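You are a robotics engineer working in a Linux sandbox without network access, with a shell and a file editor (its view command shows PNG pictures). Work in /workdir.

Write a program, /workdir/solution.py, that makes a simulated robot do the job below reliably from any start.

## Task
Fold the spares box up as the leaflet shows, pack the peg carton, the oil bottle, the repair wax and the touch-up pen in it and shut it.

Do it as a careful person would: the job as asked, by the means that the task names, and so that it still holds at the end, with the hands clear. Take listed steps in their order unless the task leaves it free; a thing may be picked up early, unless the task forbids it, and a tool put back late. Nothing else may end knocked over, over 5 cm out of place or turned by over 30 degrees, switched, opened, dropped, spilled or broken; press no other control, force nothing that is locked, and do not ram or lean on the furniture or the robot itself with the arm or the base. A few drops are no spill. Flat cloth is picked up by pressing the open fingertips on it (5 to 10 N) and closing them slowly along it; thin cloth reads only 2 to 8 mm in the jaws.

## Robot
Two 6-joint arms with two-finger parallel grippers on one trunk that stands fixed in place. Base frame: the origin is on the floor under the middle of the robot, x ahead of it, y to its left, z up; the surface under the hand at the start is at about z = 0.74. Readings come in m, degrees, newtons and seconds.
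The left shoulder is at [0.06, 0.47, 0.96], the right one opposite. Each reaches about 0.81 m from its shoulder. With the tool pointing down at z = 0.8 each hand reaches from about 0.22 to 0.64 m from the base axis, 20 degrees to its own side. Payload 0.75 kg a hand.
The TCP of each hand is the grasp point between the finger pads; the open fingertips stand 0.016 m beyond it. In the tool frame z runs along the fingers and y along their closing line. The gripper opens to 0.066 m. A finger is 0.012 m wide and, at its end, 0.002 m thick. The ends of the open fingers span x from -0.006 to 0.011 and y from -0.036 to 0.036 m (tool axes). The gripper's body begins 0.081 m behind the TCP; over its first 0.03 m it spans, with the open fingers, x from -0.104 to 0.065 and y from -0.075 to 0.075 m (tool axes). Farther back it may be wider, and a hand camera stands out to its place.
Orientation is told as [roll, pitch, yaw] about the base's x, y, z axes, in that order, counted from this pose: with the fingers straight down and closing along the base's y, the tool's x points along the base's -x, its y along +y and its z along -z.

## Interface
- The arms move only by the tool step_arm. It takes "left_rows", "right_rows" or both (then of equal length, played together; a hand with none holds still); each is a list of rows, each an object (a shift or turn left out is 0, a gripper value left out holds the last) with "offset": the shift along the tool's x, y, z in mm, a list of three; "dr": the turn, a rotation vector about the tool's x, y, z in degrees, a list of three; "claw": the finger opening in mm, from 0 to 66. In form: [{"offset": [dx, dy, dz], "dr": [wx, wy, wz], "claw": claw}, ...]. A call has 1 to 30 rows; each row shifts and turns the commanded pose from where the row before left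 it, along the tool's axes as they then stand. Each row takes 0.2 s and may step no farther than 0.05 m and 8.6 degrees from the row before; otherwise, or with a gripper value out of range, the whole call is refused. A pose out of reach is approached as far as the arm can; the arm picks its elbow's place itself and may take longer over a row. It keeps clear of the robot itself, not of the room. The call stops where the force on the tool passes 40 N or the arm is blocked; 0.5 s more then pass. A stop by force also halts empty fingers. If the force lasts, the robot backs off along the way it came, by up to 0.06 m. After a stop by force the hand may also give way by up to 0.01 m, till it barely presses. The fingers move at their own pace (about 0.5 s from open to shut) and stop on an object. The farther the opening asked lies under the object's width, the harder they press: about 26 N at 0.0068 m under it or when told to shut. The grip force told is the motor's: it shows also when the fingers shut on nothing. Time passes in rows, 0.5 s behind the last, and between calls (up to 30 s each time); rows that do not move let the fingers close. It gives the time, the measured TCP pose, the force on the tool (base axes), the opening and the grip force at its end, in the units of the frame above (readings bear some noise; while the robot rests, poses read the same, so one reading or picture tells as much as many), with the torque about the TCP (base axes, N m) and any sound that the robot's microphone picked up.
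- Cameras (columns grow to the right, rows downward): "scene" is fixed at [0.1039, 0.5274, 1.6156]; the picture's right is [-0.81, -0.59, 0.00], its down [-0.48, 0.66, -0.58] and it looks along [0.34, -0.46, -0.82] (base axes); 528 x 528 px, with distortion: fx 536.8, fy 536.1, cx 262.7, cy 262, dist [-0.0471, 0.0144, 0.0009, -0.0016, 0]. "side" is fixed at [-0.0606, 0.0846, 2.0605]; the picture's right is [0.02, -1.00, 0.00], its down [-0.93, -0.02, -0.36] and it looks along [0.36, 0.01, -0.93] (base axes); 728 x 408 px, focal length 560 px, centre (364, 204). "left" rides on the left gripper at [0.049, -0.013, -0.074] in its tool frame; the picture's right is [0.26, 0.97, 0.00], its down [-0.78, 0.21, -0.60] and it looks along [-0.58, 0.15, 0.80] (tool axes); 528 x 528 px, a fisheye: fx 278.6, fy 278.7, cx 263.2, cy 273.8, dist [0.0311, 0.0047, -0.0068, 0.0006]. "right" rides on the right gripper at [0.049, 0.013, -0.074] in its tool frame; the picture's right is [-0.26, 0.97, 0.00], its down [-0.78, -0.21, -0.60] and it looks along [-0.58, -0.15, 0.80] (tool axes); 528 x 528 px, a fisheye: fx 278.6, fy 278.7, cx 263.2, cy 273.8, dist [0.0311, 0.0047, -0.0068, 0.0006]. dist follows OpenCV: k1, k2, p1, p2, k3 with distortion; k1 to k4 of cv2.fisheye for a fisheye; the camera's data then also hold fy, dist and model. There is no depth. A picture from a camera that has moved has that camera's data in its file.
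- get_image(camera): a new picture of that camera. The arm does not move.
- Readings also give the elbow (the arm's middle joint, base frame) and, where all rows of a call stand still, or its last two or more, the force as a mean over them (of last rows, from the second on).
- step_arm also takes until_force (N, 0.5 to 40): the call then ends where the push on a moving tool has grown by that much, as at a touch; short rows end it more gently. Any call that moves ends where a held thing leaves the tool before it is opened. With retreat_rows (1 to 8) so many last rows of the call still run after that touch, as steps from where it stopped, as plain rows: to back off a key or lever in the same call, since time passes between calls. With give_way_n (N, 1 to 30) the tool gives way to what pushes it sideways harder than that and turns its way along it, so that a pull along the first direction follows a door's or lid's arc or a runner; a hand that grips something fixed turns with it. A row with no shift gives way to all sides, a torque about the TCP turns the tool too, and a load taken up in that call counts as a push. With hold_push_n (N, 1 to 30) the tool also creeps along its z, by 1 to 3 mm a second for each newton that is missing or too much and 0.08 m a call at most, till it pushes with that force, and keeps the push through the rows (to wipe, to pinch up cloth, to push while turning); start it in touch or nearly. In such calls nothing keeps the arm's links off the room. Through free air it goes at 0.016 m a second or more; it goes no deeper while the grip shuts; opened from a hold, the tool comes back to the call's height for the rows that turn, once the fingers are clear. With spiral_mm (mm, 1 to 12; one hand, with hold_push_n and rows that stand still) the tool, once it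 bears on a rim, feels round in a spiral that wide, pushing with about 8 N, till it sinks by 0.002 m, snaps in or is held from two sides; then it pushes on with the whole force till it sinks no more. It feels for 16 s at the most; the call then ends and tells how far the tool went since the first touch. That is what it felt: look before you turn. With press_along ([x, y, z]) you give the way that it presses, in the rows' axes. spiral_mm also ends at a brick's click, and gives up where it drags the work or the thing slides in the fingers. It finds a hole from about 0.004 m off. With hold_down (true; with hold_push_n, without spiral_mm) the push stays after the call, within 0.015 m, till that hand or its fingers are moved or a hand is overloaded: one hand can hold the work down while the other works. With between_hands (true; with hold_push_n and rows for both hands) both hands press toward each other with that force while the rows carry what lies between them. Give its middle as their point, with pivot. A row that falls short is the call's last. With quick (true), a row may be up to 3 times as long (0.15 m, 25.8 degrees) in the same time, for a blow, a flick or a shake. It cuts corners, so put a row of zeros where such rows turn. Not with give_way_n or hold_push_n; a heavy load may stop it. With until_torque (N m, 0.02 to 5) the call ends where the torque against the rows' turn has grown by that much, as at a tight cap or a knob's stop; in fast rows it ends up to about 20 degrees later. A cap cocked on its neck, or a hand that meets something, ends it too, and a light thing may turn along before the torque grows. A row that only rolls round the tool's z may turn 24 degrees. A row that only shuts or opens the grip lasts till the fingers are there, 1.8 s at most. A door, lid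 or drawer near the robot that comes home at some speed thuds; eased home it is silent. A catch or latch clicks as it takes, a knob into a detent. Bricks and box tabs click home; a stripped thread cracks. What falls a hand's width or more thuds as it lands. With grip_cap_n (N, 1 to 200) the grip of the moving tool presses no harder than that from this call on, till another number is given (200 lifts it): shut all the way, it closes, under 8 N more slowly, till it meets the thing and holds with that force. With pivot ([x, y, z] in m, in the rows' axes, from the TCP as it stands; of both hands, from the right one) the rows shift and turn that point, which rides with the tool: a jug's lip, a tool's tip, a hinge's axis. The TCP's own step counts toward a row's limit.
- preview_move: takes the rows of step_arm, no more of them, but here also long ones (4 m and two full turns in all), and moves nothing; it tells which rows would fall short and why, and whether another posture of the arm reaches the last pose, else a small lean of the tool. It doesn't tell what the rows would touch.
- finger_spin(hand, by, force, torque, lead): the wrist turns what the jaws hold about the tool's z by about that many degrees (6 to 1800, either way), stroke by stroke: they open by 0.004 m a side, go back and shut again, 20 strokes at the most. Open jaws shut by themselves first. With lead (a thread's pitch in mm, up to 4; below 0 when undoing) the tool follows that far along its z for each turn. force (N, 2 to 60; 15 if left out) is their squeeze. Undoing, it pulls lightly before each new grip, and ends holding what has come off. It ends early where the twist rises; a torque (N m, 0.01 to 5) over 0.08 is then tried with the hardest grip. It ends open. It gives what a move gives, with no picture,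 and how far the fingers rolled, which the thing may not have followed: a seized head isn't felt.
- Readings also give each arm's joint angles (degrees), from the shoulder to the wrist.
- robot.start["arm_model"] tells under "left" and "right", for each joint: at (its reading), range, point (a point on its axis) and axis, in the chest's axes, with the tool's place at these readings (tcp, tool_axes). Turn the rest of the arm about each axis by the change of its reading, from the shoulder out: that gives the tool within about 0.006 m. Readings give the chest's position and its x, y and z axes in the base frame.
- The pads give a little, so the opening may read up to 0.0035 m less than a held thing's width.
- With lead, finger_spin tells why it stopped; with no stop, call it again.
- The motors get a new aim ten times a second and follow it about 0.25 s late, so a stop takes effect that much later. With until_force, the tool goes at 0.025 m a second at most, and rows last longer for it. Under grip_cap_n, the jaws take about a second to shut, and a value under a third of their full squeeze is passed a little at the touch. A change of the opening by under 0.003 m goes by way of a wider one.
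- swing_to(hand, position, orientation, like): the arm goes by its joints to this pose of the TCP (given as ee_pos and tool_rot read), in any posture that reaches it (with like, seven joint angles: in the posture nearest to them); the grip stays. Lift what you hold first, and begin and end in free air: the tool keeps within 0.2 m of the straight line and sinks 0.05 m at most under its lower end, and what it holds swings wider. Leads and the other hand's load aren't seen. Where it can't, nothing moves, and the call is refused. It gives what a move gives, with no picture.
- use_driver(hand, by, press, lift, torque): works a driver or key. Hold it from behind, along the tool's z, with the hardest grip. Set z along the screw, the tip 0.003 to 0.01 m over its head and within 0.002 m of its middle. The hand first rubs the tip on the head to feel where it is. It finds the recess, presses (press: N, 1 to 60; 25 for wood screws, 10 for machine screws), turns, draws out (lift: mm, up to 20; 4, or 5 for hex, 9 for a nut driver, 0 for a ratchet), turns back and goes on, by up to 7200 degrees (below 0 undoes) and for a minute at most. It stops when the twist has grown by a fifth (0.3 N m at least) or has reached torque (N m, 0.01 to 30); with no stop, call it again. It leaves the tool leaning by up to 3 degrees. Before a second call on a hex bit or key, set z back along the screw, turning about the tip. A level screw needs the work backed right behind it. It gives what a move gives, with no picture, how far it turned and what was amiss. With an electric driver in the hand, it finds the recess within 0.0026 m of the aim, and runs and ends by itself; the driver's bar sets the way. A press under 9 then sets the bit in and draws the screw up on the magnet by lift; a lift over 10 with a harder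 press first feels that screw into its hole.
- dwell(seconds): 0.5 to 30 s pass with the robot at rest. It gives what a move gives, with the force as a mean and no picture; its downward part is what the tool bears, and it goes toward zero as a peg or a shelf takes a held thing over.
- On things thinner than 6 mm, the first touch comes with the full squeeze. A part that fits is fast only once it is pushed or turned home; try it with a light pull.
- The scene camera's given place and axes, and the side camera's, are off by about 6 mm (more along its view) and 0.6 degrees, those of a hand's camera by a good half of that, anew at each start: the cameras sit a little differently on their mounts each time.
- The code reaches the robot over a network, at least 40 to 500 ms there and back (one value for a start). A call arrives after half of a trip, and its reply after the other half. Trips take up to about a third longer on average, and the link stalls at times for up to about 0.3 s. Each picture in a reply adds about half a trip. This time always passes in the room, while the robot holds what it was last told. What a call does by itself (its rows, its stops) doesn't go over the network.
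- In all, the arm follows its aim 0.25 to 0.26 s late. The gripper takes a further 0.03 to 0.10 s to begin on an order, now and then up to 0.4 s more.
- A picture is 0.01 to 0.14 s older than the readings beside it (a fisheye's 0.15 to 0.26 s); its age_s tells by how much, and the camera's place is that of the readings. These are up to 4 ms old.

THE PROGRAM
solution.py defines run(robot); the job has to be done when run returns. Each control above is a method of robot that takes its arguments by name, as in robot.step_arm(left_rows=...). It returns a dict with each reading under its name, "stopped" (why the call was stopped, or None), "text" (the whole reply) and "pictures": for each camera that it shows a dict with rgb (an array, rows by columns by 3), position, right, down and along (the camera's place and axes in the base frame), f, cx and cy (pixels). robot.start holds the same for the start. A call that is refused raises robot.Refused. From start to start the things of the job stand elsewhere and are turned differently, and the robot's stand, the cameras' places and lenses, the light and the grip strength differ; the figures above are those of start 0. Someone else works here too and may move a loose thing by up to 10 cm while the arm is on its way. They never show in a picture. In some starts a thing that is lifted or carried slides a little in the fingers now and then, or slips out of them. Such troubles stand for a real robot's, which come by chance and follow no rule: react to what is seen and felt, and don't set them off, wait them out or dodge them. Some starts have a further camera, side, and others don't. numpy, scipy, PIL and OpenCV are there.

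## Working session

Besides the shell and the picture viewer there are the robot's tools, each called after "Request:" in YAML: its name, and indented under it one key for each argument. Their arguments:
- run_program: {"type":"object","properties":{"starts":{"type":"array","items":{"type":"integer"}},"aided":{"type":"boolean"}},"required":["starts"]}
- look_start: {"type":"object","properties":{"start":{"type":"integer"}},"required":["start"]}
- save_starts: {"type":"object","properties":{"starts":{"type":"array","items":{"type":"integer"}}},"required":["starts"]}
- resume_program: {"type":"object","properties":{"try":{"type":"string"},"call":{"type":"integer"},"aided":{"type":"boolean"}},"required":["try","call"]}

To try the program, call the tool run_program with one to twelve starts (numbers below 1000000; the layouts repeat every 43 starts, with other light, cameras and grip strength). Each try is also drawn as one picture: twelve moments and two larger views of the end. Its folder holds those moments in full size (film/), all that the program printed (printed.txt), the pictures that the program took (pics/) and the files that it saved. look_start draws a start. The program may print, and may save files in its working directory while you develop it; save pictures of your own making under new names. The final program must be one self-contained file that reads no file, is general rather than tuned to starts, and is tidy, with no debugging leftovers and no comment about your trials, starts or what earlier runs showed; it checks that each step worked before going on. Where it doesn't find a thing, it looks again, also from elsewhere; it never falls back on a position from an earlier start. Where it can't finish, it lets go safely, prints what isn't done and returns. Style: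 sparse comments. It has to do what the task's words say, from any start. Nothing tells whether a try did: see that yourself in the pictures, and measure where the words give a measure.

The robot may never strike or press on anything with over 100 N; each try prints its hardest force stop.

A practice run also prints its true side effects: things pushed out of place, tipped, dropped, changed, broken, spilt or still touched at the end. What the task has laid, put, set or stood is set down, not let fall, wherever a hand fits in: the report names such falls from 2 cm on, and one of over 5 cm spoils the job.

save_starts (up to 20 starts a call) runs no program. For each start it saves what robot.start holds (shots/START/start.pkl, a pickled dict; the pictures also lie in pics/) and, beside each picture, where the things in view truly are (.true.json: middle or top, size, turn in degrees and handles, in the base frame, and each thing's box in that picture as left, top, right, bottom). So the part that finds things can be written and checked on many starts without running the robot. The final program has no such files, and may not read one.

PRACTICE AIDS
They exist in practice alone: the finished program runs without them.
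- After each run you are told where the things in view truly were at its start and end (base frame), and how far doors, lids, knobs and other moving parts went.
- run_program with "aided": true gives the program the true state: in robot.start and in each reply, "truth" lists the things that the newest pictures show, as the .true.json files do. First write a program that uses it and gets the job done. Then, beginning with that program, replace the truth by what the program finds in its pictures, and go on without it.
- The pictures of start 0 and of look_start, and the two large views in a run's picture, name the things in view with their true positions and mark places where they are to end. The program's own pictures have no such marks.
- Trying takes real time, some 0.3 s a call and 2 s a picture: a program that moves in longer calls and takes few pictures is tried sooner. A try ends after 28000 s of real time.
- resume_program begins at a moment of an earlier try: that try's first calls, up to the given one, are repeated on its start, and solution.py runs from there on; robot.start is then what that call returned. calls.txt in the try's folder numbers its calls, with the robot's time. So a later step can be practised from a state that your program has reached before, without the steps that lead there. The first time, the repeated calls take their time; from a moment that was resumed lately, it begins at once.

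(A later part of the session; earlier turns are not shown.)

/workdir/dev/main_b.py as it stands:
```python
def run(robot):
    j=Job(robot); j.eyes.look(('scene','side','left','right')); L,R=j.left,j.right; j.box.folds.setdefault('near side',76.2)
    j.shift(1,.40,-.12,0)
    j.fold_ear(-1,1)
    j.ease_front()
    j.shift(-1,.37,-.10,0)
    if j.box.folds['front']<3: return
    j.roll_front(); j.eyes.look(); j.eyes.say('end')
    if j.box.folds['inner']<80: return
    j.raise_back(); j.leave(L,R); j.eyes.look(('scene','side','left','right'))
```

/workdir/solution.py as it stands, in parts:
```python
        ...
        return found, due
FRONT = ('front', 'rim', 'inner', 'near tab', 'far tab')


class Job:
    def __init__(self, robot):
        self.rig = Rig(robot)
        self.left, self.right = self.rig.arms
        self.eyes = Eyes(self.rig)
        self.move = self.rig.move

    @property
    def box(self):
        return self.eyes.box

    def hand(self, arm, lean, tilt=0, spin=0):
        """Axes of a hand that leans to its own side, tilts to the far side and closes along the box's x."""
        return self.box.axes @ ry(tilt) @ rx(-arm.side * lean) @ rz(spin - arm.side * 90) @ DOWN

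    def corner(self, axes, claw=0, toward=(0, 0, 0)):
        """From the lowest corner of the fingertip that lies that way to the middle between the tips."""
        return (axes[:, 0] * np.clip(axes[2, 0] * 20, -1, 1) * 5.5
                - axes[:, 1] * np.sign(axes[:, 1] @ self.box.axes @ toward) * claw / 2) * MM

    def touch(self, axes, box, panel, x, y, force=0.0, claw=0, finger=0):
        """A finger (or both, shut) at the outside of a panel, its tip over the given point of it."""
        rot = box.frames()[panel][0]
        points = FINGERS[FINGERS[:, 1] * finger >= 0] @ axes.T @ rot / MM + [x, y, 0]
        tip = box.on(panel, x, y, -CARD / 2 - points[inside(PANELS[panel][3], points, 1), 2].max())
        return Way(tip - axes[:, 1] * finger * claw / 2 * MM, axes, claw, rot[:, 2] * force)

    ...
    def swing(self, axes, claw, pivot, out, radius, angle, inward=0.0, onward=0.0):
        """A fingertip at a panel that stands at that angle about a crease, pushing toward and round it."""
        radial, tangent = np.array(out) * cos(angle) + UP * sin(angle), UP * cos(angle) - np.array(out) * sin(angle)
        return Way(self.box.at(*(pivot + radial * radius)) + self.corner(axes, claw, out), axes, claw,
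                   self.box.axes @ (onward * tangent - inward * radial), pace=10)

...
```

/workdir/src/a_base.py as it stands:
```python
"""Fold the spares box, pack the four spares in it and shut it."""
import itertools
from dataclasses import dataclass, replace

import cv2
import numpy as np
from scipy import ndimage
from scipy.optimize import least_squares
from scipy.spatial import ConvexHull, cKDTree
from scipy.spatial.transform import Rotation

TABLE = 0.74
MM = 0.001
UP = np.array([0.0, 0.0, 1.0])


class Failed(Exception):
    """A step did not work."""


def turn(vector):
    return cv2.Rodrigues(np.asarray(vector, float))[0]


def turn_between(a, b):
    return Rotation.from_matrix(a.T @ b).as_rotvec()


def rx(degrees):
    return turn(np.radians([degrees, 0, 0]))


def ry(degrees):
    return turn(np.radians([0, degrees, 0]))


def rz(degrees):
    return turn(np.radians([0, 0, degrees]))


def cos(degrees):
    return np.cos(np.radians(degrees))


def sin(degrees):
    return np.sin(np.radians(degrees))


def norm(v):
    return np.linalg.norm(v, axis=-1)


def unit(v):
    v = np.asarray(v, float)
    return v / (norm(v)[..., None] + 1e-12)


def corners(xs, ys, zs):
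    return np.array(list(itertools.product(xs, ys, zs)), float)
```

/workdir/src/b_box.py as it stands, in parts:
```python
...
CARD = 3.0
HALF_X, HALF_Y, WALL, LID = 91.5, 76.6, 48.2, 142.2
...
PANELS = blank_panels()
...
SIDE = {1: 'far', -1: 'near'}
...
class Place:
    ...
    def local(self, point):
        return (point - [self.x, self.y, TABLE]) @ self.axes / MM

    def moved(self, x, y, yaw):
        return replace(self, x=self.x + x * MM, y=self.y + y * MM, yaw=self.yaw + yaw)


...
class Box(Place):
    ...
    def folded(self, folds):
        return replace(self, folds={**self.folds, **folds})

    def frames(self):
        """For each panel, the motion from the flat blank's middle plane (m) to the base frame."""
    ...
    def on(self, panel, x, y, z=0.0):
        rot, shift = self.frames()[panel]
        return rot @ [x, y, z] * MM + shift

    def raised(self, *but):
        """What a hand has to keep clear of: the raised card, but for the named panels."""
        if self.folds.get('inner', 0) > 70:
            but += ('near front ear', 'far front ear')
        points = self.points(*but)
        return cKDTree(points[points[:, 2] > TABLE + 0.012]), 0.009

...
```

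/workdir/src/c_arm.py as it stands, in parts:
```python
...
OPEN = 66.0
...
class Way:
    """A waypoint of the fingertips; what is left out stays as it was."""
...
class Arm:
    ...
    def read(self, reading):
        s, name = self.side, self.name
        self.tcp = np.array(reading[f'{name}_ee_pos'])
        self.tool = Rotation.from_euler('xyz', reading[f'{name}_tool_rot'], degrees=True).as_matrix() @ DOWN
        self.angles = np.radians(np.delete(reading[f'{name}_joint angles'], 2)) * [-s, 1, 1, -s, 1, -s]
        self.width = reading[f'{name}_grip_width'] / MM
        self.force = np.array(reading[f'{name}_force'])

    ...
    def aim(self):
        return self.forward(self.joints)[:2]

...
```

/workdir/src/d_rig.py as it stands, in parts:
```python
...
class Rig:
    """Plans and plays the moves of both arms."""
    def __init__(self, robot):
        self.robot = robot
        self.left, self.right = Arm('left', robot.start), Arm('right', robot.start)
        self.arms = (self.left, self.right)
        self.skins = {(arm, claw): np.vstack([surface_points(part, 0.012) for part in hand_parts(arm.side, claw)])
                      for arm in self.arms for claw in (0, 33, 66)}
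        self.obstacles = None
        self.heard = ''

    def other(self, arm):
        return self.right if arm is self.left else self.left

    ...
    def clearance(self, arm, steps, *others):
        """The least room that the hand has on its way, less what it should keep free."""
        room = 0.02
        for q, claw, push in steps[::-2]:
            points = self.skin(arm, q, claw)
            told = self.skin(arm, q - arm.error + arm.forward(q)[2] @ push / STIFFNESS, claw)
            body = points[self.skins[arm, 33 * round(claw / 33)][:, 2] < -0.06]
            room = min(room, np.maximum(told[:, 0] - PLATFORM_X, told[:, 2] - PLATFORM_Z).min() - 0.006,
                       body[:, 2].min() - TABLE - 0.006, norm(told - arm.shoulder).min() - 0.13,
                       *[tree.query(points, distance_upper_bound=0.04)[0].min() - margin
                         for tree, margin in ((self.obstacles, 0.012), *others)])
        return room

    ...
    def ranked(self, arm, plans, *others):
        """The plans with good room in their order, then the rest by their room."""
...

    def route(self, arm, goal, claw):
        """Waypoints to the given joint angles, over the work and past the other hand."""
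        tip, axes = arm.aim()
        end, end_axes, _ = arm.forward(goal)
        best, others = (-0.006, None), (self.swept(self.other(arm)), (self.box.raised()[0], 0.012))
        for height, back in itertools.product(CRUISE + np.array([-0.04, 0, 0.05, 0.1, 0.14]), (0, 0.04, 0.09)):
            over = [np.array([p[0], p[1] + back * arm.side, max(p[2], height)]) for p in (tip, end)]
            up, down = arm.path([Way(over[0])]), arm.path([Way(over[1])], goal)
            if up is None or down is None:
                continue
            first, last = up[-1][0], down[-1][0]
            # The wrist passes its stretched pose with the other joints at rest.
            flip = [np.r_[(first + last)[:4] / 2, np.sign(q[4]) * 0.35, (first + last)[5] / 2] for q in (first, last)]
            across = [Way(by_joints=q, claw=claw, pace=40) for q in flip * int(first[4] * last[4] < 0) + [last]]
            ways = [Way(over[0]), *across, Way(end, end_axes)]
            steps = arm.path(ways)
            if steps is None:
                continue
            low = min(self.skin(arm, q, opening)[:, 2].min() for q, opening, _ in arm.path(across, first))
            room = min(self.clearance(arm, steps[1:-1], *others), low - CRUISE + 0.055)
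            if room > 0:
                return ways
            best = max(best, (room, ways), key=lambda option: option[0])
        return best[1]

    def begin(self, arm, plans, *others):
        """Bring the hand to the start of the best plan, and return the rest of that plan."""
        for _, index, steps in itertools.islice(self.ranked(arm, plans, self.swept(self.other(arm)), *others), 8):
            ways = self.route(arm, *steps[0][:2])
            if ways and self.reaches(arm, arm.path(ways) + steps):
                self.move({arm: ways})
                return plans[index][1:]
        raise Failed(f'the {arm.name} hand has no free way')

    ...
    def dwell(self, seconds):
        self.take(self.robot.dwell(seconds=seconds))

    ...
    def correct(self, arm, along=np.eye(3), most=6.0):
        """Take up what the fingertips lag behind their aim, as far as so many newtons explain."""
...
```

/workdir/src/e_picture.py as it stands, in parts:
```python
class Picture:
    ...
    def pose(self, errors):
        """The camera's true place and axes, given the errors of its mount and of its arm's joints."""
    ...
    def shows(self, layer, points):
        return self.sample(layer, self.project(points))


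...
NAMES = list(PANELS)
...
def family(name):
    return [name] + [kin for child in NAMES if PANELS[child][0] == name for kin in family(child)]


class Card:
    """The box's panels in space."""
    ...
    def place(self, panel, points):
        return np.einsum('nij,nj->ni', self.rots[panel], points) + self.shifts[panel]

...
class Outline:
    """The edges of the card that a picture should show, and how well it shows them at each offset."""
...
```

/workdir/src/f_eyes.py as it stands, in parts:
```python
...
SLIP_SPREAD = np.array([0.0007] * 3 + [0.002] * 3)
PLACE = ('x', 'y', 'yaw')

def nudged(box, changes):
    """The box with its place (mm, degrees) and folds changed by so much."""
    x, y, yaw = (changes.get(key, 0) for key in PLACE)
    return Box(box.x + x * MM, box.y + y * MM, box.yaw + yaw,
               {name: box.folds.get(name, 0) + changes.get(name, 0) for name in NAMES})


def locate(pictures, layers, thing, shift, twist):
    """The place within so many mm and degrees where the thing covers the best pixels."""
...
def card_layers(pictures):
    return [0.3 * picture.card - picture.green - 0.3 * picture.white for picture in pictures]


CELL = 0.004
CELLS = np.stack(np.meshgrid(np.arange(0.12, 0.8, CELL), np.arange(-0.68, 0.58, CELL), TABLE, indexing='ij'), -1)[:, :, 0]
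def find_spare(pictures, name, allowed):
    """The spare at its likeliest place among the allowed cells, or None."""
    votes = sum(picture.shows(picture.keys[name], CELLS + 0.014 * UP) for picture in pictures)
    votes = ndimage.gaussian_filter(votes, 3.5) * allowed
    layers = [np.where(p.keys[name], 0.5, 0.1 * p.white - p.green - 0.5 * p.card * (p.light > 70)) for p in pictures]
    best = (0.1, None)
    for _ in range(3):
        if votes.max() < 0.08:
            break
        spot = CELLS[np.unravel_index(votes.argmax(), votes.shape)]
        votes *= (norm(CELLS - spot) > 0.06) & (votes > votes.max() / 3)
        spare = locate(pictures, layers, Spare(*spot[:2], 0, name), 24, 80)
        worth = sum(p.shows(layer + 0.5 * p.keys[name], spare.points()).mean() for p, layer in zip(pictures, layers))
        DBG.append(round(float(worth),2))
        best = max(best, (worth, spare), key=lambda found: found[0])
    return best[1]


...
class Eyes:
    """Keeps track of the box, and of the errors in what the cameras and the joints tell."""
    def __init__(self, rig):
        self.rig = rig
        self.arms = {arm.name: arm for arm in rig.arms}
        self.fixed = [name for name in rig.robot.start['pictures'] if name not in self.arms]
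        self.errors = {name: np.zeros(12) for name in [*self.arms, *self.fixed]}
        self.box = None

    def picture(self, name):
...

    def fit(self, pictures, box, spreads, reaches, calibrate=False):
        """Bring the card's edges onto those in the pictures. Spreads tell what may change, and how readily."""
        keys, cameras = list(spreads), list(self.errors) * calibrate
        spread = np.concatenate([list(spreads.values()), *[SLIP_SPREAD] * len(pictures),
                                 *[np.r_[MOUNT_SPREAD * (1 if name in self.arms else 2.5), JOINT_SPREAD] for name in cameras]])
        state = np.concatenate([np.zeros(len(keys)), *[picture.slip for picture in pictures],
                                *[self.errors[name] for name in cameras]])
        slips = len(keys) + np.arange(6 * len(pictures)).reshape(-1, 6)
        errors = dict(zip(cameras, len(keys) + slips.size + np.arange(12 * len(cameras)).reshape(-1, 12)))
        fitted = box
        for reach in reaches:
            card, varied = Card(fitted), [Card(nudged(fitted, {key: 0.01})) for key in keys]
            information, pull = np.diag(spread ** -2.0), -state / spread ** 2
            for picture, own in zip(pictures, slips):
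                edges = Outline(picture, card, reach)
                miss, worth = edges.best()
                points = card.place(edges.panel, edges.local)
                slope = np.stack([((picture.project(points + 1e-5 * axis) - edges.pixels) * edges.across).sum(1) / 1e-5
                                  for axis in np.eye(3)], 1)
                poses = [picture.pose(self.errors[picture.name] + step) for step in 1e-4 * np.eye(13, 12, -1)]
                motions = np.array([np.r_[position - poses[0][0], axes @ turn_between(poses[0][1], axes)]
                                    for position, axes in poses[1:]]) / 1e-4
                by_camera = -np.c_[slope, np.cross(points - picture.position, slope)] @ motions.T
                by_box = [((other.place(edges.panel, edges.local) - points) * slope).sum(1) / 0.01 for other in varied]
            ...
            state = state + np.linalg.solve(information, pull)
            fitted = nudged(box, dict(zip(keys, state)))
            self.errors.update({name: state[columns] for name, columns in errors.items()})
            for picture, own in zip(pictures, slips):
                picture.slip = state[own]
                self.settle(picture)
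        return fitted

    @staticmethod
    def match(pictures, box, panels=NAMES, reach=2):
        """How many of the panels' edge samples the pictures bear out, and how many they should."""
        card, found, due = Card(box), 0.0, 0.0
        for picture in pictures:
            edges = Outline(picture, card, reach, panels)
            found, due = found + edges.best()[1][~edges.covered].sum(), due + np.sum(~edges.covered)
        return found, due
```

```bash
cd /workdir; cp src/h_steps.py dev/old_h_steps.py; python3 - <<'E'
s=open('src/a_base.py').read()
s=s.replace('''def turn(vector):''','''class NoRoom(Failed):
    """A hand can't get at its work where the box now stands."""


def turn(vector):''')
open('src/a_base.py','w').write(s)

s=open('src/f_eyes.py').read()
s=s.replace("        DBG.append(round(float(worth),2))\n","")
s=s.replace('''    x, y, yaw = (changes.get(key, 0) for key in PLACE)
    return Box(box.x + x * MM, box.y + y * MM, box.yaw + yaw,
               {name: box.folds.get(name, 0) + changes.get(name, 0) for name in NAMES})
''','''    folds = {name: box.folds[name] + changes.get(name, 0) for name in NAMES}
    return box.moved(*(changes.get(key, 0) for key in PLACE)).folded(folds)
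''').replace("PLACE = ('x', 'y', 'yaw')","PLACE = {'x': 30, 'y': 30, 'yaw': 10}")
s=s.replace("        self.box = None\n","        self.box = Box(0.4, -0.05, 0, dict.fromkeys(NAMES, 0.0))\n        self.doubts = {}\n        self.pictures = []\n")
s=s.replace("def fit(self, pictures, box, spreads, reaches, calibrate=False):","def fit(self, pictures, box, spreads, reaches, calibrate=False, panels=NAMES):").replace("edges = Outline(picture, card, reach)\n","edges = Outline(picture, card, reach, panels)\n")
a=s.index("    @staticmethod\n    def match(")
s=s[:a]+'''    def find_blank(self, pictures):
        layers = card_layers(pictures)
        boxes = [self.fit(pictures, locate(pictures, layers, self.box.moved(*move), 110, 25), PLACE, (15, 8, 4))
                 for move in corners((-40, 40), (-90, 90), (-25, 25))]
        box = max(boxes, key=lambda box: agreement(pictures, box, 5))
        if agreement(pictures, box, 5) < 0.35:
            return False
        self.box, self.pictures = box, pictures
        return True

    def calibrate(self, picture):
        """Learn the errors of the cameras and joints from one more picture of the flat blank."""
        box = self.box
        if picture.arm and sum(other.arm is picture.arm for other in self.pictures) < 2:
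            self.fit([picture], box, {}, (30, 25, 20, 14, 9, 6, 4), True)
        self.pictures.append(picture)
        self.box = self.fit(self.pictures, box, PLACE, (10, 6, 3, 2), True)

    def expect(self, folds, place=None):
        """Note what the hands are about to change."""
        self.box = Box(*place, self.box.folds) if place else self.box.folded(folds)
        self.doubts.update(dict.fromkeys(folds, 30))

    def fix(self, folds):
        self.box = self.box.folded(folds)
        self.doubts = {name: doubt for name, doubt in self.doubts.items() if name not in folds}

    def look(self):
        self.pictures = [self.picture(name) for name in (*self.arms, 'scene')]
        self.box = self.track(self.pictures)
        self.doubts = dict.fromkeys(self.doubts, 7)

    def track(self, pictures):
        loose = [kin for name, doubt in self.doubts.items() if doubt > 10 for kin in family(name)]
        steady = [name for name in NAMES if name not in loose]
        for shift in (0, 40, 130):
            box = locate(pictures, card_layers(pictures), self.box, shift, shift / 3)
            box = self.fit(pictures, box, PLACE, (14, 10, 6, 3), panels=steady)
            for name in sorted(self.doubts, key=NAMES.index):
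                box = likeliest_fold(pictures, box, name, self.doubts[name])
            box = self.fit(pictures, box, {**PLACE, **dict.fromkeys(self.doubts, 4)}, (3, 2, 1))
            if agreement(pictures, box, 2) > 0.55:
                return box
        raise Failed('the box is not to be seen')
'''
s=s.replace("keys, cameras = list(spreads), list(self.errors) * calibrate","keys, cameras = list(spreads), sorted({picture.name for picture in pictures}) * calibrate")
s=s.replace('''CELL = 0.004''','''def agreement(pictures, box, reach):
    """The share of the box's outline that the pictures bear out."""
    outlines = [Outline(picture, Card(box), reach) for picture in pictures]
    worth = np.concatenate([edges.best()[1][edges.outer & ~edges.covered] for edges in outlines])
    return worth.sum() / (len(worth) + 10)


def likeliest_fold(pictures, box, name, doubt):
    def score(angle):
        option, kin = box.folded({name: angle}), family(name)
        card, points = Card(option), option.points(*set(NAMES) - set(kin))[::3]
        total = -((angle - box.folds[name]) / doubt) ** 2
        for picture in pictures:
            edges = Outline(picture, card, 1.5, kin)
            total += np.sum((edges.best()[1] - 0.4) * ~edges.covered) - 0.3 * picture.shows(picture.green, points).sum()
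        return total
    step = 1 if name in ('back', 'lid', 'front') else 2.5
    angles = np.arange(max(box.folds[name] - 3.5 * doubt, -15 if 'ear' in name else 0), box.folds[name] + 2 * doubt, step)
    return box.folded({name: max(angles, key=score)})


CELL = 0.004''')
open('src/f_eyes.py','w').write(s)

s=open('src/d_rig.py').read()
s=s.replace("raise Failed(f'the {arm.name} hand has no free way')","raise NoRoom(f'the {arm.name} hand has no free way')")
s=s.replace("self.obstacles = None","self.obstacles = []").replace("for tree, margin in ((self.obstacles, 0.012), *others)])","for tree, margin in (*self.obstacles, *others)])")
s=s.replace("def route(self, arm, goal, claw):","def route(self, arm, goal, claw, card):").replace("(self.swept(self.other(arm)), (self.box.raised()[0], 0.012))","(self.swept(self.other(arm)), (card, 0.012))")
s=s.replace("def begin(self, arm, plans, *others):","def begin(self, arm, plans, card, *others):").replace("self.route(arm, *steps[0][:2])","self.route(arm, *steps[0][:2], card)")
open('src/d_rig.py','w').write(s)

old=open('dev/old_h_steps.py').read()
def fn(name):
    a=old.index(f'    def {name}('); b=old.find('\n    def ',a+5)
    t=old[a:b if b>0 else None]
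    return ''.join(l for l in t.splitlines(True) if 'eyes.say' not in l)+'\n'
open('src/g_hands.py','w').write('''

FRONT = ('front', 'rim', 'inner', 'near tab', 'far tab')


class Hands:
    """What the steps have in common: how the hands hold, touch, leave and look at the box."""

    def __init__(self, robot):
        self.rig = Rig(robot)
        self.left, self.right = self.rig.arms
        self.eyes = Eyes(self.rig)
        self.move = self.rig.move
        self.table = None
        self.spares = {}

    @property
    def box(self):
        return self.eyes.box

    def begin(self, arm, plans, *others):
        return self.rig.begin(arm, list(plans), self.box.raised()[0], *others)

'''+fn('hand')+fn('corner')+fn('touch')+fn('swing')+'''    def holds(self, arm, spots, force=15, leans=(36, 43, 28, 50), spins=(0,), height=CARD):
        plans = []
        for (x, y), spin, lean, tilt in itertools.product(spots, spins, leans, (0, -10, -20, 10, -30)):
            axes = self.hand(arm, lean, tilt, spin)
            spot = self.box.at(x, y, height) + self.corner(axes)
            plans.append([Way(spot + 0.03 * UP, axes, 0), Way(spot, pace=8), Way(push=-force * UP, rows=2)])
        return plans

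    def clear_of(self, holds):
        """The raised card, but for the front wall where that is what the hand is to hold."""
        at_front = abs(self.box.local(holds[0][1].at)[1] - HALF_Y) < 15
        return self.box.raised(*FRONT * int(at_front))

    def press(self, arm, holds, *others):
        self.move({arm: self.begin(arm, holds, self.clear_of(holds), *others)})

    def work(self, arm, plans, holds):
        """Hold the card down with the other hand, where it leaves room, and bring this one to its work."""
        rig, holder, best = self.rig, self.rig.other(arm), (-1, None)
        for own, _, steps in itertools.islice(rig.ranked(arm, plans()), 6):
            swept = rig.swept(arm, steps)
            for room, _, _ in rig.options(holder, holds, swept, self.clear_of(holds)):
                best = max(best, (min(own, room), swept), key=lambda option: option[0])
                if room > min(own, 0.005):
                    break
            if best[0] >= min(own, 0.005):
                break
        if best[1] is None:
            raise NoRoom('the hands have no room side by side')
        self.make_way(arm)
        self.press(holder, holds, best[1])
        self.eyes.glance(arm)
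        return self.begin(arm, plans())

    def leave(self, *arms):
        """Ease off, let go and draw the hands up."""
        plan = {}
        for arm in arms:
            tip = arm.pose()[0]
            let_go = [Way(claw=min(arm.width + 24, OPEN), rows=3)] if arm.width > arm.claw + 1.2 else []
            if let_go or tip[2] < TABLE + 0.065:
                arm.trim = np.zeros(6)
                above = np.array([tip[0], tip[1], max(tip[2] + 0.02, TABLE + 0.075)])
                plan[arm] = [Way(tip, rows=2), *let_go, Way(tip + 0.02 * UP, pace=10), Way(above)]
        if plan:
            self.move(plan)

    def views(self, arm, distances):
        return [[Way(self.box.at(x, y * arm.side, z), self.hand(arm, lean, tilt), OPEN)]
                for z, y, x, tilt, lean in itertools.product((125, 170, 215), distances, (-10, -50), (0, -15), (20, 32))]

    def make_way(self, arm):
        self.begin(arm, self.views(arm, (150, 180)), (self.box.raised()[0], 0.03))

    def inspect(self):
        """Take the hands off the box and see where it is and how its panels stand."""
        self.leave(*self.rig.arms)
        for arm in sorted(self.rig.arms, key=lambda arm: -arm.tcp[2]):
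            self.make_way(arm)
        self.eyes.look()
''')
E
python3 - <<'E'
s=open('/workdir/src/f_eyes.py').read()
s=s.replace('''    def track(self''','''    def glance(self, arm):
        """Take up a small shift of the box, as the hand that is to work on it sees it."""
        self.box = self.fit([self.picture(arm.name)], self.box, {'x': 4, 'y': 4, 'yaw': 1.5}, (8, 4, 2))

    def track(self''')
open('/workdir/src/f_eyes.py','w').write(s)
E
cat > /workdir/src/h_steps.py <<'E'


class Folder(Hands):
    """The single moves of the folding."""

    def drag(self, spots, goal):
        """Press on the flat card and slide it to the goal; it takes two hands to turn it."""
        start, plan = self.box, {}
        line = [Place(*place) for place in np.linspace((start.x, start.y, start.yaw), goal, 13)]
        for arm, options in spots.items():
            on_table = [spot for spot in options if start.at(*spot, 0)[0] > self.table.near + 0.03
                        and min(place.at(*spot, 0)[1] for place in line) > self.table.right + 0.02]
            plans = self.holds(arm, on_table, 7, (30, 40, 20) if arm is self.left else (0, 10, 20, 30))
            for ways in plans:
                path = [place.at(*start.local(ways[1].at)) for place in line]
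                ways += [Way(b, push=4 * unit(b - a) - 7 * UP) for a, b in zip(path, path[1:])]
            ways = self.begin(arm, plans)
            self.move({arm: ways[:2]})
            plan[arm] = ways[2:]
        self.eyes.expect({}, goal)
        self.move(plan)
        for _ in range(3):
            if max(norm((arm.aim()[0] - arm.pose()[0])[:2]) for arm in spots) < 0.005:
                break
            for arm in spots:
                self.rig.correct(arm, np.eye(3)[:2], 2)
            self.move({arm: [Way(push=arm.push)] for arm in spots})

    def square_up(self, goal):
        if abs(self.box.yaw - goal[2]) < 4 or self.box.y > goal[1] + 0.05:
            self.drag({self.right: [(0, -55)]}, (*goal[:2], self.box.yaw))
        else:
            self.drag({self.left: [(0, 145), (0, 110)], self.right: [(0, -215), (60, -200), (60, -160)]}, goal)

    def shift(self, s, place):
        """Take the tray by a side wall, which also sets that wall upright, and slide it to the given place."""
        R, plans = self.right, []
        spot, end = self.box.on(f'{SIDE[s]} side', s * 116, -10), Place(*place).at(s * HALF_X, -10, 26)
        for lean in (15, 25, 5, 35):
            axes = self.hand(R, lean, -4 * s)
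            plans.append([Way(spot + 0.045 * UP, axes, 40), Way(spot, pace=12), Way(claw=0, rows=5),
                          Way(end, rz(place[2] - self.box.yaw) @ axes, rows=3, pace=12), Way(rows=2),
                          Way(claw=40, rows=3), Way(end + 0.06 * UP)])
        ways = self.begin(R, plans, self.box.raised(*set(NAMES) - set(family('lid'))))
        self.eyes.expect({}, place)
        self.move({R: ways})

    def ease_side(self, s):
        """Hold a side wall flat and raise the blank's other edge, so that the crease between takes a set."""
        arm = self.right if s < 0 else self.left
        holder, out, reach = self.rig.other(arm), (-s, 0, 0), 2 * HALF_X + WALL
        flat = self.box.folds[f'{SIDE[-s]} side'] < 6
        force = 7 if flat else 4

        def plans():
            for scoop, lean in itertools.product((8, 5), (28, 20, 36, 12, 44)):
                def at(*stage):
                    return self.swing(self.hand(arm, lean, -s * scoop), OPEN, np.array([s * HALF_X, 0, -1]), out, *stage)
                outside = at(reach + 7, 0)
                ways = [replace(outside, at=outside.at + 0.03 * UP)]
                for top in (24, 45)[not flat:]:
                    ways += [replace(outside, pace=6), replace(at(reach, 0, force), rows=5),
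                             replace(at(reach, 0, force), rows=2),
                             *[at(reach, angle, force, 1.2) for angle in (1, 2, *np.linspace(4, top, top // 4))],
                             *[replace(at(reach, angle, force * 0.6), pace=20) for angle in range(top - 8, 7, -8)],
                             replace(at(reach + 8, 6), rows=3)]
                yield ways
        ways = self.work(arm, plans, self.holds(holder, [(s * 112, 0), (s * 112, 25 * holder.side)]))
        self.eyes.expect({'near side': 15, 'far side': 15 * (s > 0)})
        self.move({arm: ways, holder: [Way(push=holder.push, rows=5),
                                       Way(push=holder.push + self.box.axes @ out * force / 2, rows=5)]})

    def crease(self, arm, ways, seconds, folds):
        """Hold the fold at its deepest for a while: the last four waypoints let it spring back."""
        self.eyes.expect(folds)
        self.move({arm: ways[:-4]})
        self.rig.dwell(seconds)
        self.move({arm: ways[-4:]})

    def fold_side(self, s):
        R, name = self.right, f'{SIDE[s]} side'

        def plans():
            rest = self.box.folds[name]
            first = max(rest - 18, 0)
            for scoop, lean in itertools.product((14, 8, 4, 0, -5) if rest > 18 else (14, 8, 4), (28, 20, 36, 12, 44)):
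                def at(*stage):
                    return self.swing(self.hand(R, lean, s * scoop), OPEN, np.array([s * HALF_X, -8, 0]), (s, 0, 0), *stage)
                outside = at(WALL * cos(rest - first) + 9, first)
                yield [replace(outside, at=outside.at + 0.035 * UP), replace(outside, pace=6),
                       replace(at(44, first, 3), rows=3),
                       *[at(np.interp(angle, (0, 45), (43, 35)), angle, np.interp(angle, (20, 60), (3, 0)),
                            np.interp(angle, (0, 30, 120, 140), (2, 5, 7, 9)))
                         for angle in np.linspace(first + 7, 141, 19)],
                       replace(at(38, 100), rows=3), at(40, 70), at(45, 50), Way(at(45, 50).at + 0.05 * UP)]
        self.crease(R, self.work(R, plans, self.holds(self.left, [(0, 30), (-20, 45)])), 15, {name: 82})

    def ear_holds(self, arm, end):
        return self.holds(self.rig.other(arm), [(0, -30 * end), (-20, -45 * end), (0, 0)], 18, spins=(0, 90, -90))

    def fold_ear(self, s, end):
        """Start low and far out on the ear, so that it gives way before its side wall does."""
        arm = self.left if end > 0 else self.right
        side, name = f'{SIDE[s]} side', ear(s, end)

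        def plans():
            first = self.box.folds[name] - 16
            for (scoop, late), lean in itertools.product(((8, 8), (3, 3), (2, -8)), (25, 18, 32, 10, 40, 47)):
                def at(angle, force=0.0):
                    box = self.box.folded({name: angle, side: np.interp(angle, (0, 30), (self.box.folds[side], 90))})
                    return self.touch(self.hand(arm, lean, s * np.interp(angle, (30, 110), (scoop, late))), box, name,
                                      s * np.interp(angle, (40, 100), (106, 114)),
                                      end * np.interp(angle, (30, 110), (117, 111)), force, 30, s * arm.side)
                outside = at(first)
                yield [replace(outside, at=outside.at + 0.05 * UP), replace(outside, pace=12),
                       *[at(angle, np.interp(angle, (-20, 10, 130), (0, 2, 4)))
                         for angle in np.linspace(first + 8, 138, 17)],
                       replace(at(100), rows=2), at(75), at(58), Way(at(58).at + 0.06 * UP)]
        self.crease(arm, self.work(arm, plans, self.ear_holds(arm, end)), 4, {side: 75, name: 80})

    def pinch_ear(self, s, end):
        """Push an ear on over with one finger and pinch it toward its side wall, which the other finger backs."""
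        arm = self.left if end > 0 else self.right
        side, name = f'{SIDE[s]} side', ear(s, end)

        def plans():
            box, inward, first = self.box.folded({side: 90}), -s * self.box.axes[:, 0], self.box.folds[name] - 18
            for lean, tilt in itertools.product((25, 18, 32, 10, 40, 47), (0, -5)):
                def at(angle, pushing=False):
                    force = pushing * np.interp(angle, (first + 8, 120, 150), (0, 4, 7))
                    way = self.touch(axes, box.folded({name: angle}), name, s * 110, end * 114, force, 0,
                                     np.sign(axes[:, 1] @ inward))
                    claw = HALF_X + CARD / 2 - s * box.local(way.at)[0] + np.interp(angle, (80, 120, 140), (32, 18, 0))
                    return replace(way, at=way.at - inward * claw / 2 * MM, claw=min(claw, OPEN),
                                   push=way.push - inward * (way.push @ inward) * (90 < angle < 135))
                axes = self.hand(arm, lean, tilt)
                yield [replace(at(first), at=at(first).at - 0.045 * axes[:, 2]), replace(at(first), pace=12),
                       *[at(angle, True) for angle in np.linspace(first + 8, 156, 14)],
                       replace(at(125), rows=3), replace(at(100), rows=2), at(70), Way(at(70).at - 0.05 * axes[:, 2])]
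        holds = self.wall_holds() if self.box.folds['inner'] > 70 else self.ear_holds(arm, end)
        self.crease(arm, self.work(arm, plans, holds), 4, {name: 92})

    def ease_front(self):
        """Hold the front wall flat and tip the tray up by a side wall, so that the front crease takes a set."""
        R, pivot = self.right, np.array([0, HALF_Y, 0])

        def plans():
            grip, loose = np.array([HALF_X + 1, -12, 29]), self.box.on('far side', 119, -12)
            for lean, tilt in itertools.product((38, 30, 22, 46), (-4, -8)):
                def at(angle, force):
                    return Way(self.box.at(*(pivot + rx(-angle) @ (grip - pivot))), self.hand(R, lean - angle, tilt), 0,
                               self.box.axes @ rx(-angle) @ UP * force, pace=10)
                yield [Way(loose + 0.04 * UP, self.hand(R, lean, tilt), 44), Way(loose, pace=12), replace(at(0, 0), rows=5),
                       *[at(angle, min(angle / 4, 3.5)) for angle in range(3, 40, 6)], replace(at(42, 3.5), rows=10),
                       *[at(angle, 0) for angle in (30, 20, 10, 2)], Way(loose, claw=44, rows=3)]
        ways = self.work(R, plans, self.holds(self.left, [(0, 108)]))
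        self.eyes.expect({'front': 20, 'far side': 85})
        self.move({R: ways})

    def roll_front(self):
        """Raise the front wall, roll its top over with one finger and squeeze its two layers together."""
        L, R = self.left, self.right

        def plans():
            _, y, z = self.box.local(self.box.on('inner', 0, 176, -1.5))
            # y and z of the inner fingertip, opening, lean, push along y and z
            stages = [(y + 14, z + 25, 0, 30, 0, 0), (y + 12, max(z - 16, 4), 0, 30, 0, 0),
                      (y - 6, max(z - 12, 7), 0, 30, -2, 0), (158, 32, 0, 30, -2, 1), (135, 60, 0, 28, -3, 1.5)]
            if z > 60:
                stages = [(165, 90, 0, 28, 0, 0), (160, 50, 0, 28, 0, 0), (115, 45, 0, 26, -2, 0), (100, 58, 10, 24, -3, 0)]
            stages += [(105, 78, 20, 22, -3, 1)] * int(z <= 60)
            stages += [(80, 84, 46, 14, -3.5, 0), (62, 82, 46, 10, -4.5, -2.5), (50, 74, 46, 8, -4, -5),
                       (43, 62, 46, 6, -2, -8), (42, 50, 46, 4, -1, -11), (45, 38, 44, 3, 0, -12), (50, 27, 30, 2, 0, -11),
                       (54, 18, 25, 1, 0, -10), (56, 11, 23, 0, 0, -7), (74, 11, 0, 0, 0, -6)]
            for tilt, spin in itertools.product((-20, -28, -12, -34), (-90, 90)):
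                ways = []
                for y, z, claw, lean, *push in stages:
                    axes = self.hand(L, lean, tilt, spin)
                    ways.append(Way(self.box.at(-8, y, z) + self.corner(axes, claw, (0, -1, 0)), axes, claw,
                                    self.box.axes @ [0, *push], rows=3, pace=10))
                yield ways
        ways = self.work(L, plans, self.holds(R, [(0, -25), (15, -30)], spins=(-90, 90, 0)))
        self.eyes.expect(dict.fromkeys(FRONT[:3], 55))
        self.move({L: ways})
        for force in (4, 6, 8, 8, 8, 8):
            if L.width < 11.5:
                break
            self.move({L: [Way(push=self.box.axes @ [0, side * force, -5], rows=3) for side in (-1, 1, 1, 0)]})
        if 5 < L.width < 11.5:
            self.eyes.fix(dict.fromkeys([*FRONT[:3], 'near side', 'far side', ear(1, 1), ear(-1, 1)], 90))

    def lock_front(self, x):
        """Press on the wall's top, which sets the tabs in their slots."""
        self.press(self.left, self.holds(self.left, [(x, HALF_Y - 6)], 22, (20, 12, 28, 36), height=WALL + 3))
        self.rig.dwell(0.5)

    def raise_back(self):
        """Tip the tray up by its front wall while the table keeps the back wall flat."""
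        R, plans = self.right, []
        pivot, grip = np.array([0, -HALF_Y, 2]), np.array([0, HALF_Y - 3.3, 16])
        for tilt, spin in itertools.product((0, -10, -20), (-90, 90)):
            def at(angle, force=0.0):
                axes = self.box.axes @ rx(angle) @ self.box.axes.T @ self.hand(R, 0, tilt, spin)
                return Way(self.box.at(*(pivot + rx(angle) @ (grip - pivot))), axes, 0, -force * UP, pace=15)
            down = replace(at(0), claw=40, pace=12)
            above = replace(down, at=down.at + 0.055 * UP)
            plans.append([above, down, replace(at(0), rows=5), *[at(angle, 3 + angle / 25) for angle in range(6, 97, 6)],
                          replace(at(96, 7), rows=40), *[at(angle) for angle in range(90, -1, -6)],
                          replace(down, rows=3), above])
        self.begin(self.left, self.views(self.left, (240, 270)))
        ways = self.begin(R, plans)
        self.eyes.expect({'back': 38})
        self.move({R: ways})

    def wall_holds(self):
        """Stand astride the front wall, press on the box's floor and grip the wall."""
        plans = []
        for tilt, spin in itertools.product((-20, -28, -10, -34), (90, -90)):
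            axes = self.hand(self.left, 0, tilt, spin)
            spot = self.box.at(0, HALF_Y - 3.3, CARD) + self.corner(axes)
            plans.append([Way(spot + 0.06 * UP, axes, 36), Way(spot + 0.004 * UP, pace=12), Way(claw=16, rows=2),
                          Way(spot, push=-15 * UP, rows=2), Way(claw=0, push=-15 * UP, rows=3)])
        return plans

    @staticmethod
    def gripping(box, name, beyond, along, slant, flip, claw=0, back=0.0):
        """Fingertips on both faces of a wing or the flap, coming from the lid's free end at a slant."""
        _, crease, out, _ = PANELS[name]
        rot = box.frames()[name][0]
        toward, across = rot @ [-sin(slant) * (out[0] or 1), cos(slant), 0], rot[:, 2] * flip
        spot = box.on(name, crease[0] + out[0] * beyond, along if out[0] else crease[1] - beyond)
        return Way(spot - back * toward, np.stack([np.cross(across, toward), across, toward], 1), claw, pace=15)

    def bend(self, name):
        """Grip a wing or the flap and turn it about its crease."""
        s = PANELS[name][2][0]
        approaches = list(itertools.product((24, 17, 11), (s,)) if s else itertools.product((0, -15, 15), (1, -1)))

        def plans():
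            rest, back = self.box.folds[name], self.box.folds['back']
            for top, approach in itertools.product((140, 128, 116), approaches):
                def at(angle, *more):
                    dip = 0 if s else np.interp(angle, (55, top), (0, back - 17))
                    box = self.box.folded({name: angle, 'back': back - dip})
                    return self.gripping(box, name, 22 if s else 11, -235, *approach, *more)
                yield [at(rest, 44, 0.04), at(rest, 44), replace(at(rest), rows=5),
                       *[at(angle) for angle in np.linspace(rest, top, 16)],
                       at(100), at(75), replace(at(75, 24), rows=3), at(75, 24, 0.04)]
        self.crease(self.right, self.work(self.right, plans, self.wall_holds()), 4, {name: 78})

    def wring(self, name):
        """Take a standing wing between its edge and its crease, and turn it on over."""
        s = PANELS[name][2][0]

        def plans():
            first = self.box.folds[name] - 10
            for slant in (24, 17, 11):
                def at(angle, *more):
                    way = self.gripping(self.box.folded({name: angle - 90}), name, -12, -215, slant, s, *more)
                    return replace(way, at=way.at + way.axes[:, 1] * s * np.interp(angle, (60, 90), (0.012, 0.019)))
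                yield [at(first, OPEN, 0.05), at(first, OPEN), replace(at(first, 28), rows=4),
                       *[at(angle, 28) for angle in np.linspace(first, 155, 15)],
                       at(130, 28), replace(at(130, OPEN), rows=3), at(110, OPEN), at(110, OPEN, 0.065)]
        self.crease(self.right, self.work(self.right, plans, self.wall_holds()), 2, {name: 95})

    def shut(self):
        """Push the lid over with one hand while the other leads the flap in behind the front wall."""
        L, R = self.left, self.right

        def plans():
            rest = self.box.folds['back'], self.box.folds['lid']
            for lean, tilt in itertools.product((55, 45), (0, -12)):
                def at(back, lid, force):
                    axes = self.hand(R, np.interp(back + lid, (70, 160), (lean + 10, lean - 20)), tilt)
                    return self.touch(axes, self.box.folded({'back': back, 'lid': lid}), 'lid', 0, -235, force)
                stages = [*np.linspace(rest, (90, max(rest[1], 36)), 7)[1:], *np.linspace((90, max(rest[1], 42)), (90, 60), 4)]
                yield [at(rest[0] - 12, rest[1], 0), at(*rest, 0.5), *[at(*stage, 2.5) for stage in stages],
                       *[replace(at(90, lid, 3), rows=2) for lid in range(66, 91, 6)], replace(at(90, 90, 12), rows=4)]

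        def finger(y, z, push=0):
            return Way(self.box.at(0, y, z), push=self.box.axes @ [0, -push, 0], rows=2, pace=10)
        ways = self.work(R, plans, self.holds(L, [(0, HALF_Y - 4)], 10, (48, 40), height=WALL + 3))
        self.eyes.expect({'back': 89, 'lid': 92, 'flap': 87})
        self.move({R: ways[:-6]})
        self.move({L: [finger(80, 60), finger(90, 90)]})
        self.move({R: ways[-6:-5]})
        self.move({L: [finger(70, 82, 2), finger(56, 82, 4)]})
        for way, y, z in zip(ways[-5:-2], (58, 62, 68), (66, 58, 58)):
            self.move({R: [way], L: [finger(y, z, 3)]})
        self.move({L: [finger(90, 66), finger(125, 90)]})
        if R.pose()[0][2] < R.aim()[0][2] + 0.012:
            self.move({R: ways[-2:]})
        self.move({R: [Way(R.pose()[0], rows=3), Way(R.pose()[0] + 0.012 * UP, rows=3),
                       *[replace(way, push=(0, 0, 0)) for way in ways[-6:3:-1]]]})
E
```

```text
(no output)
```

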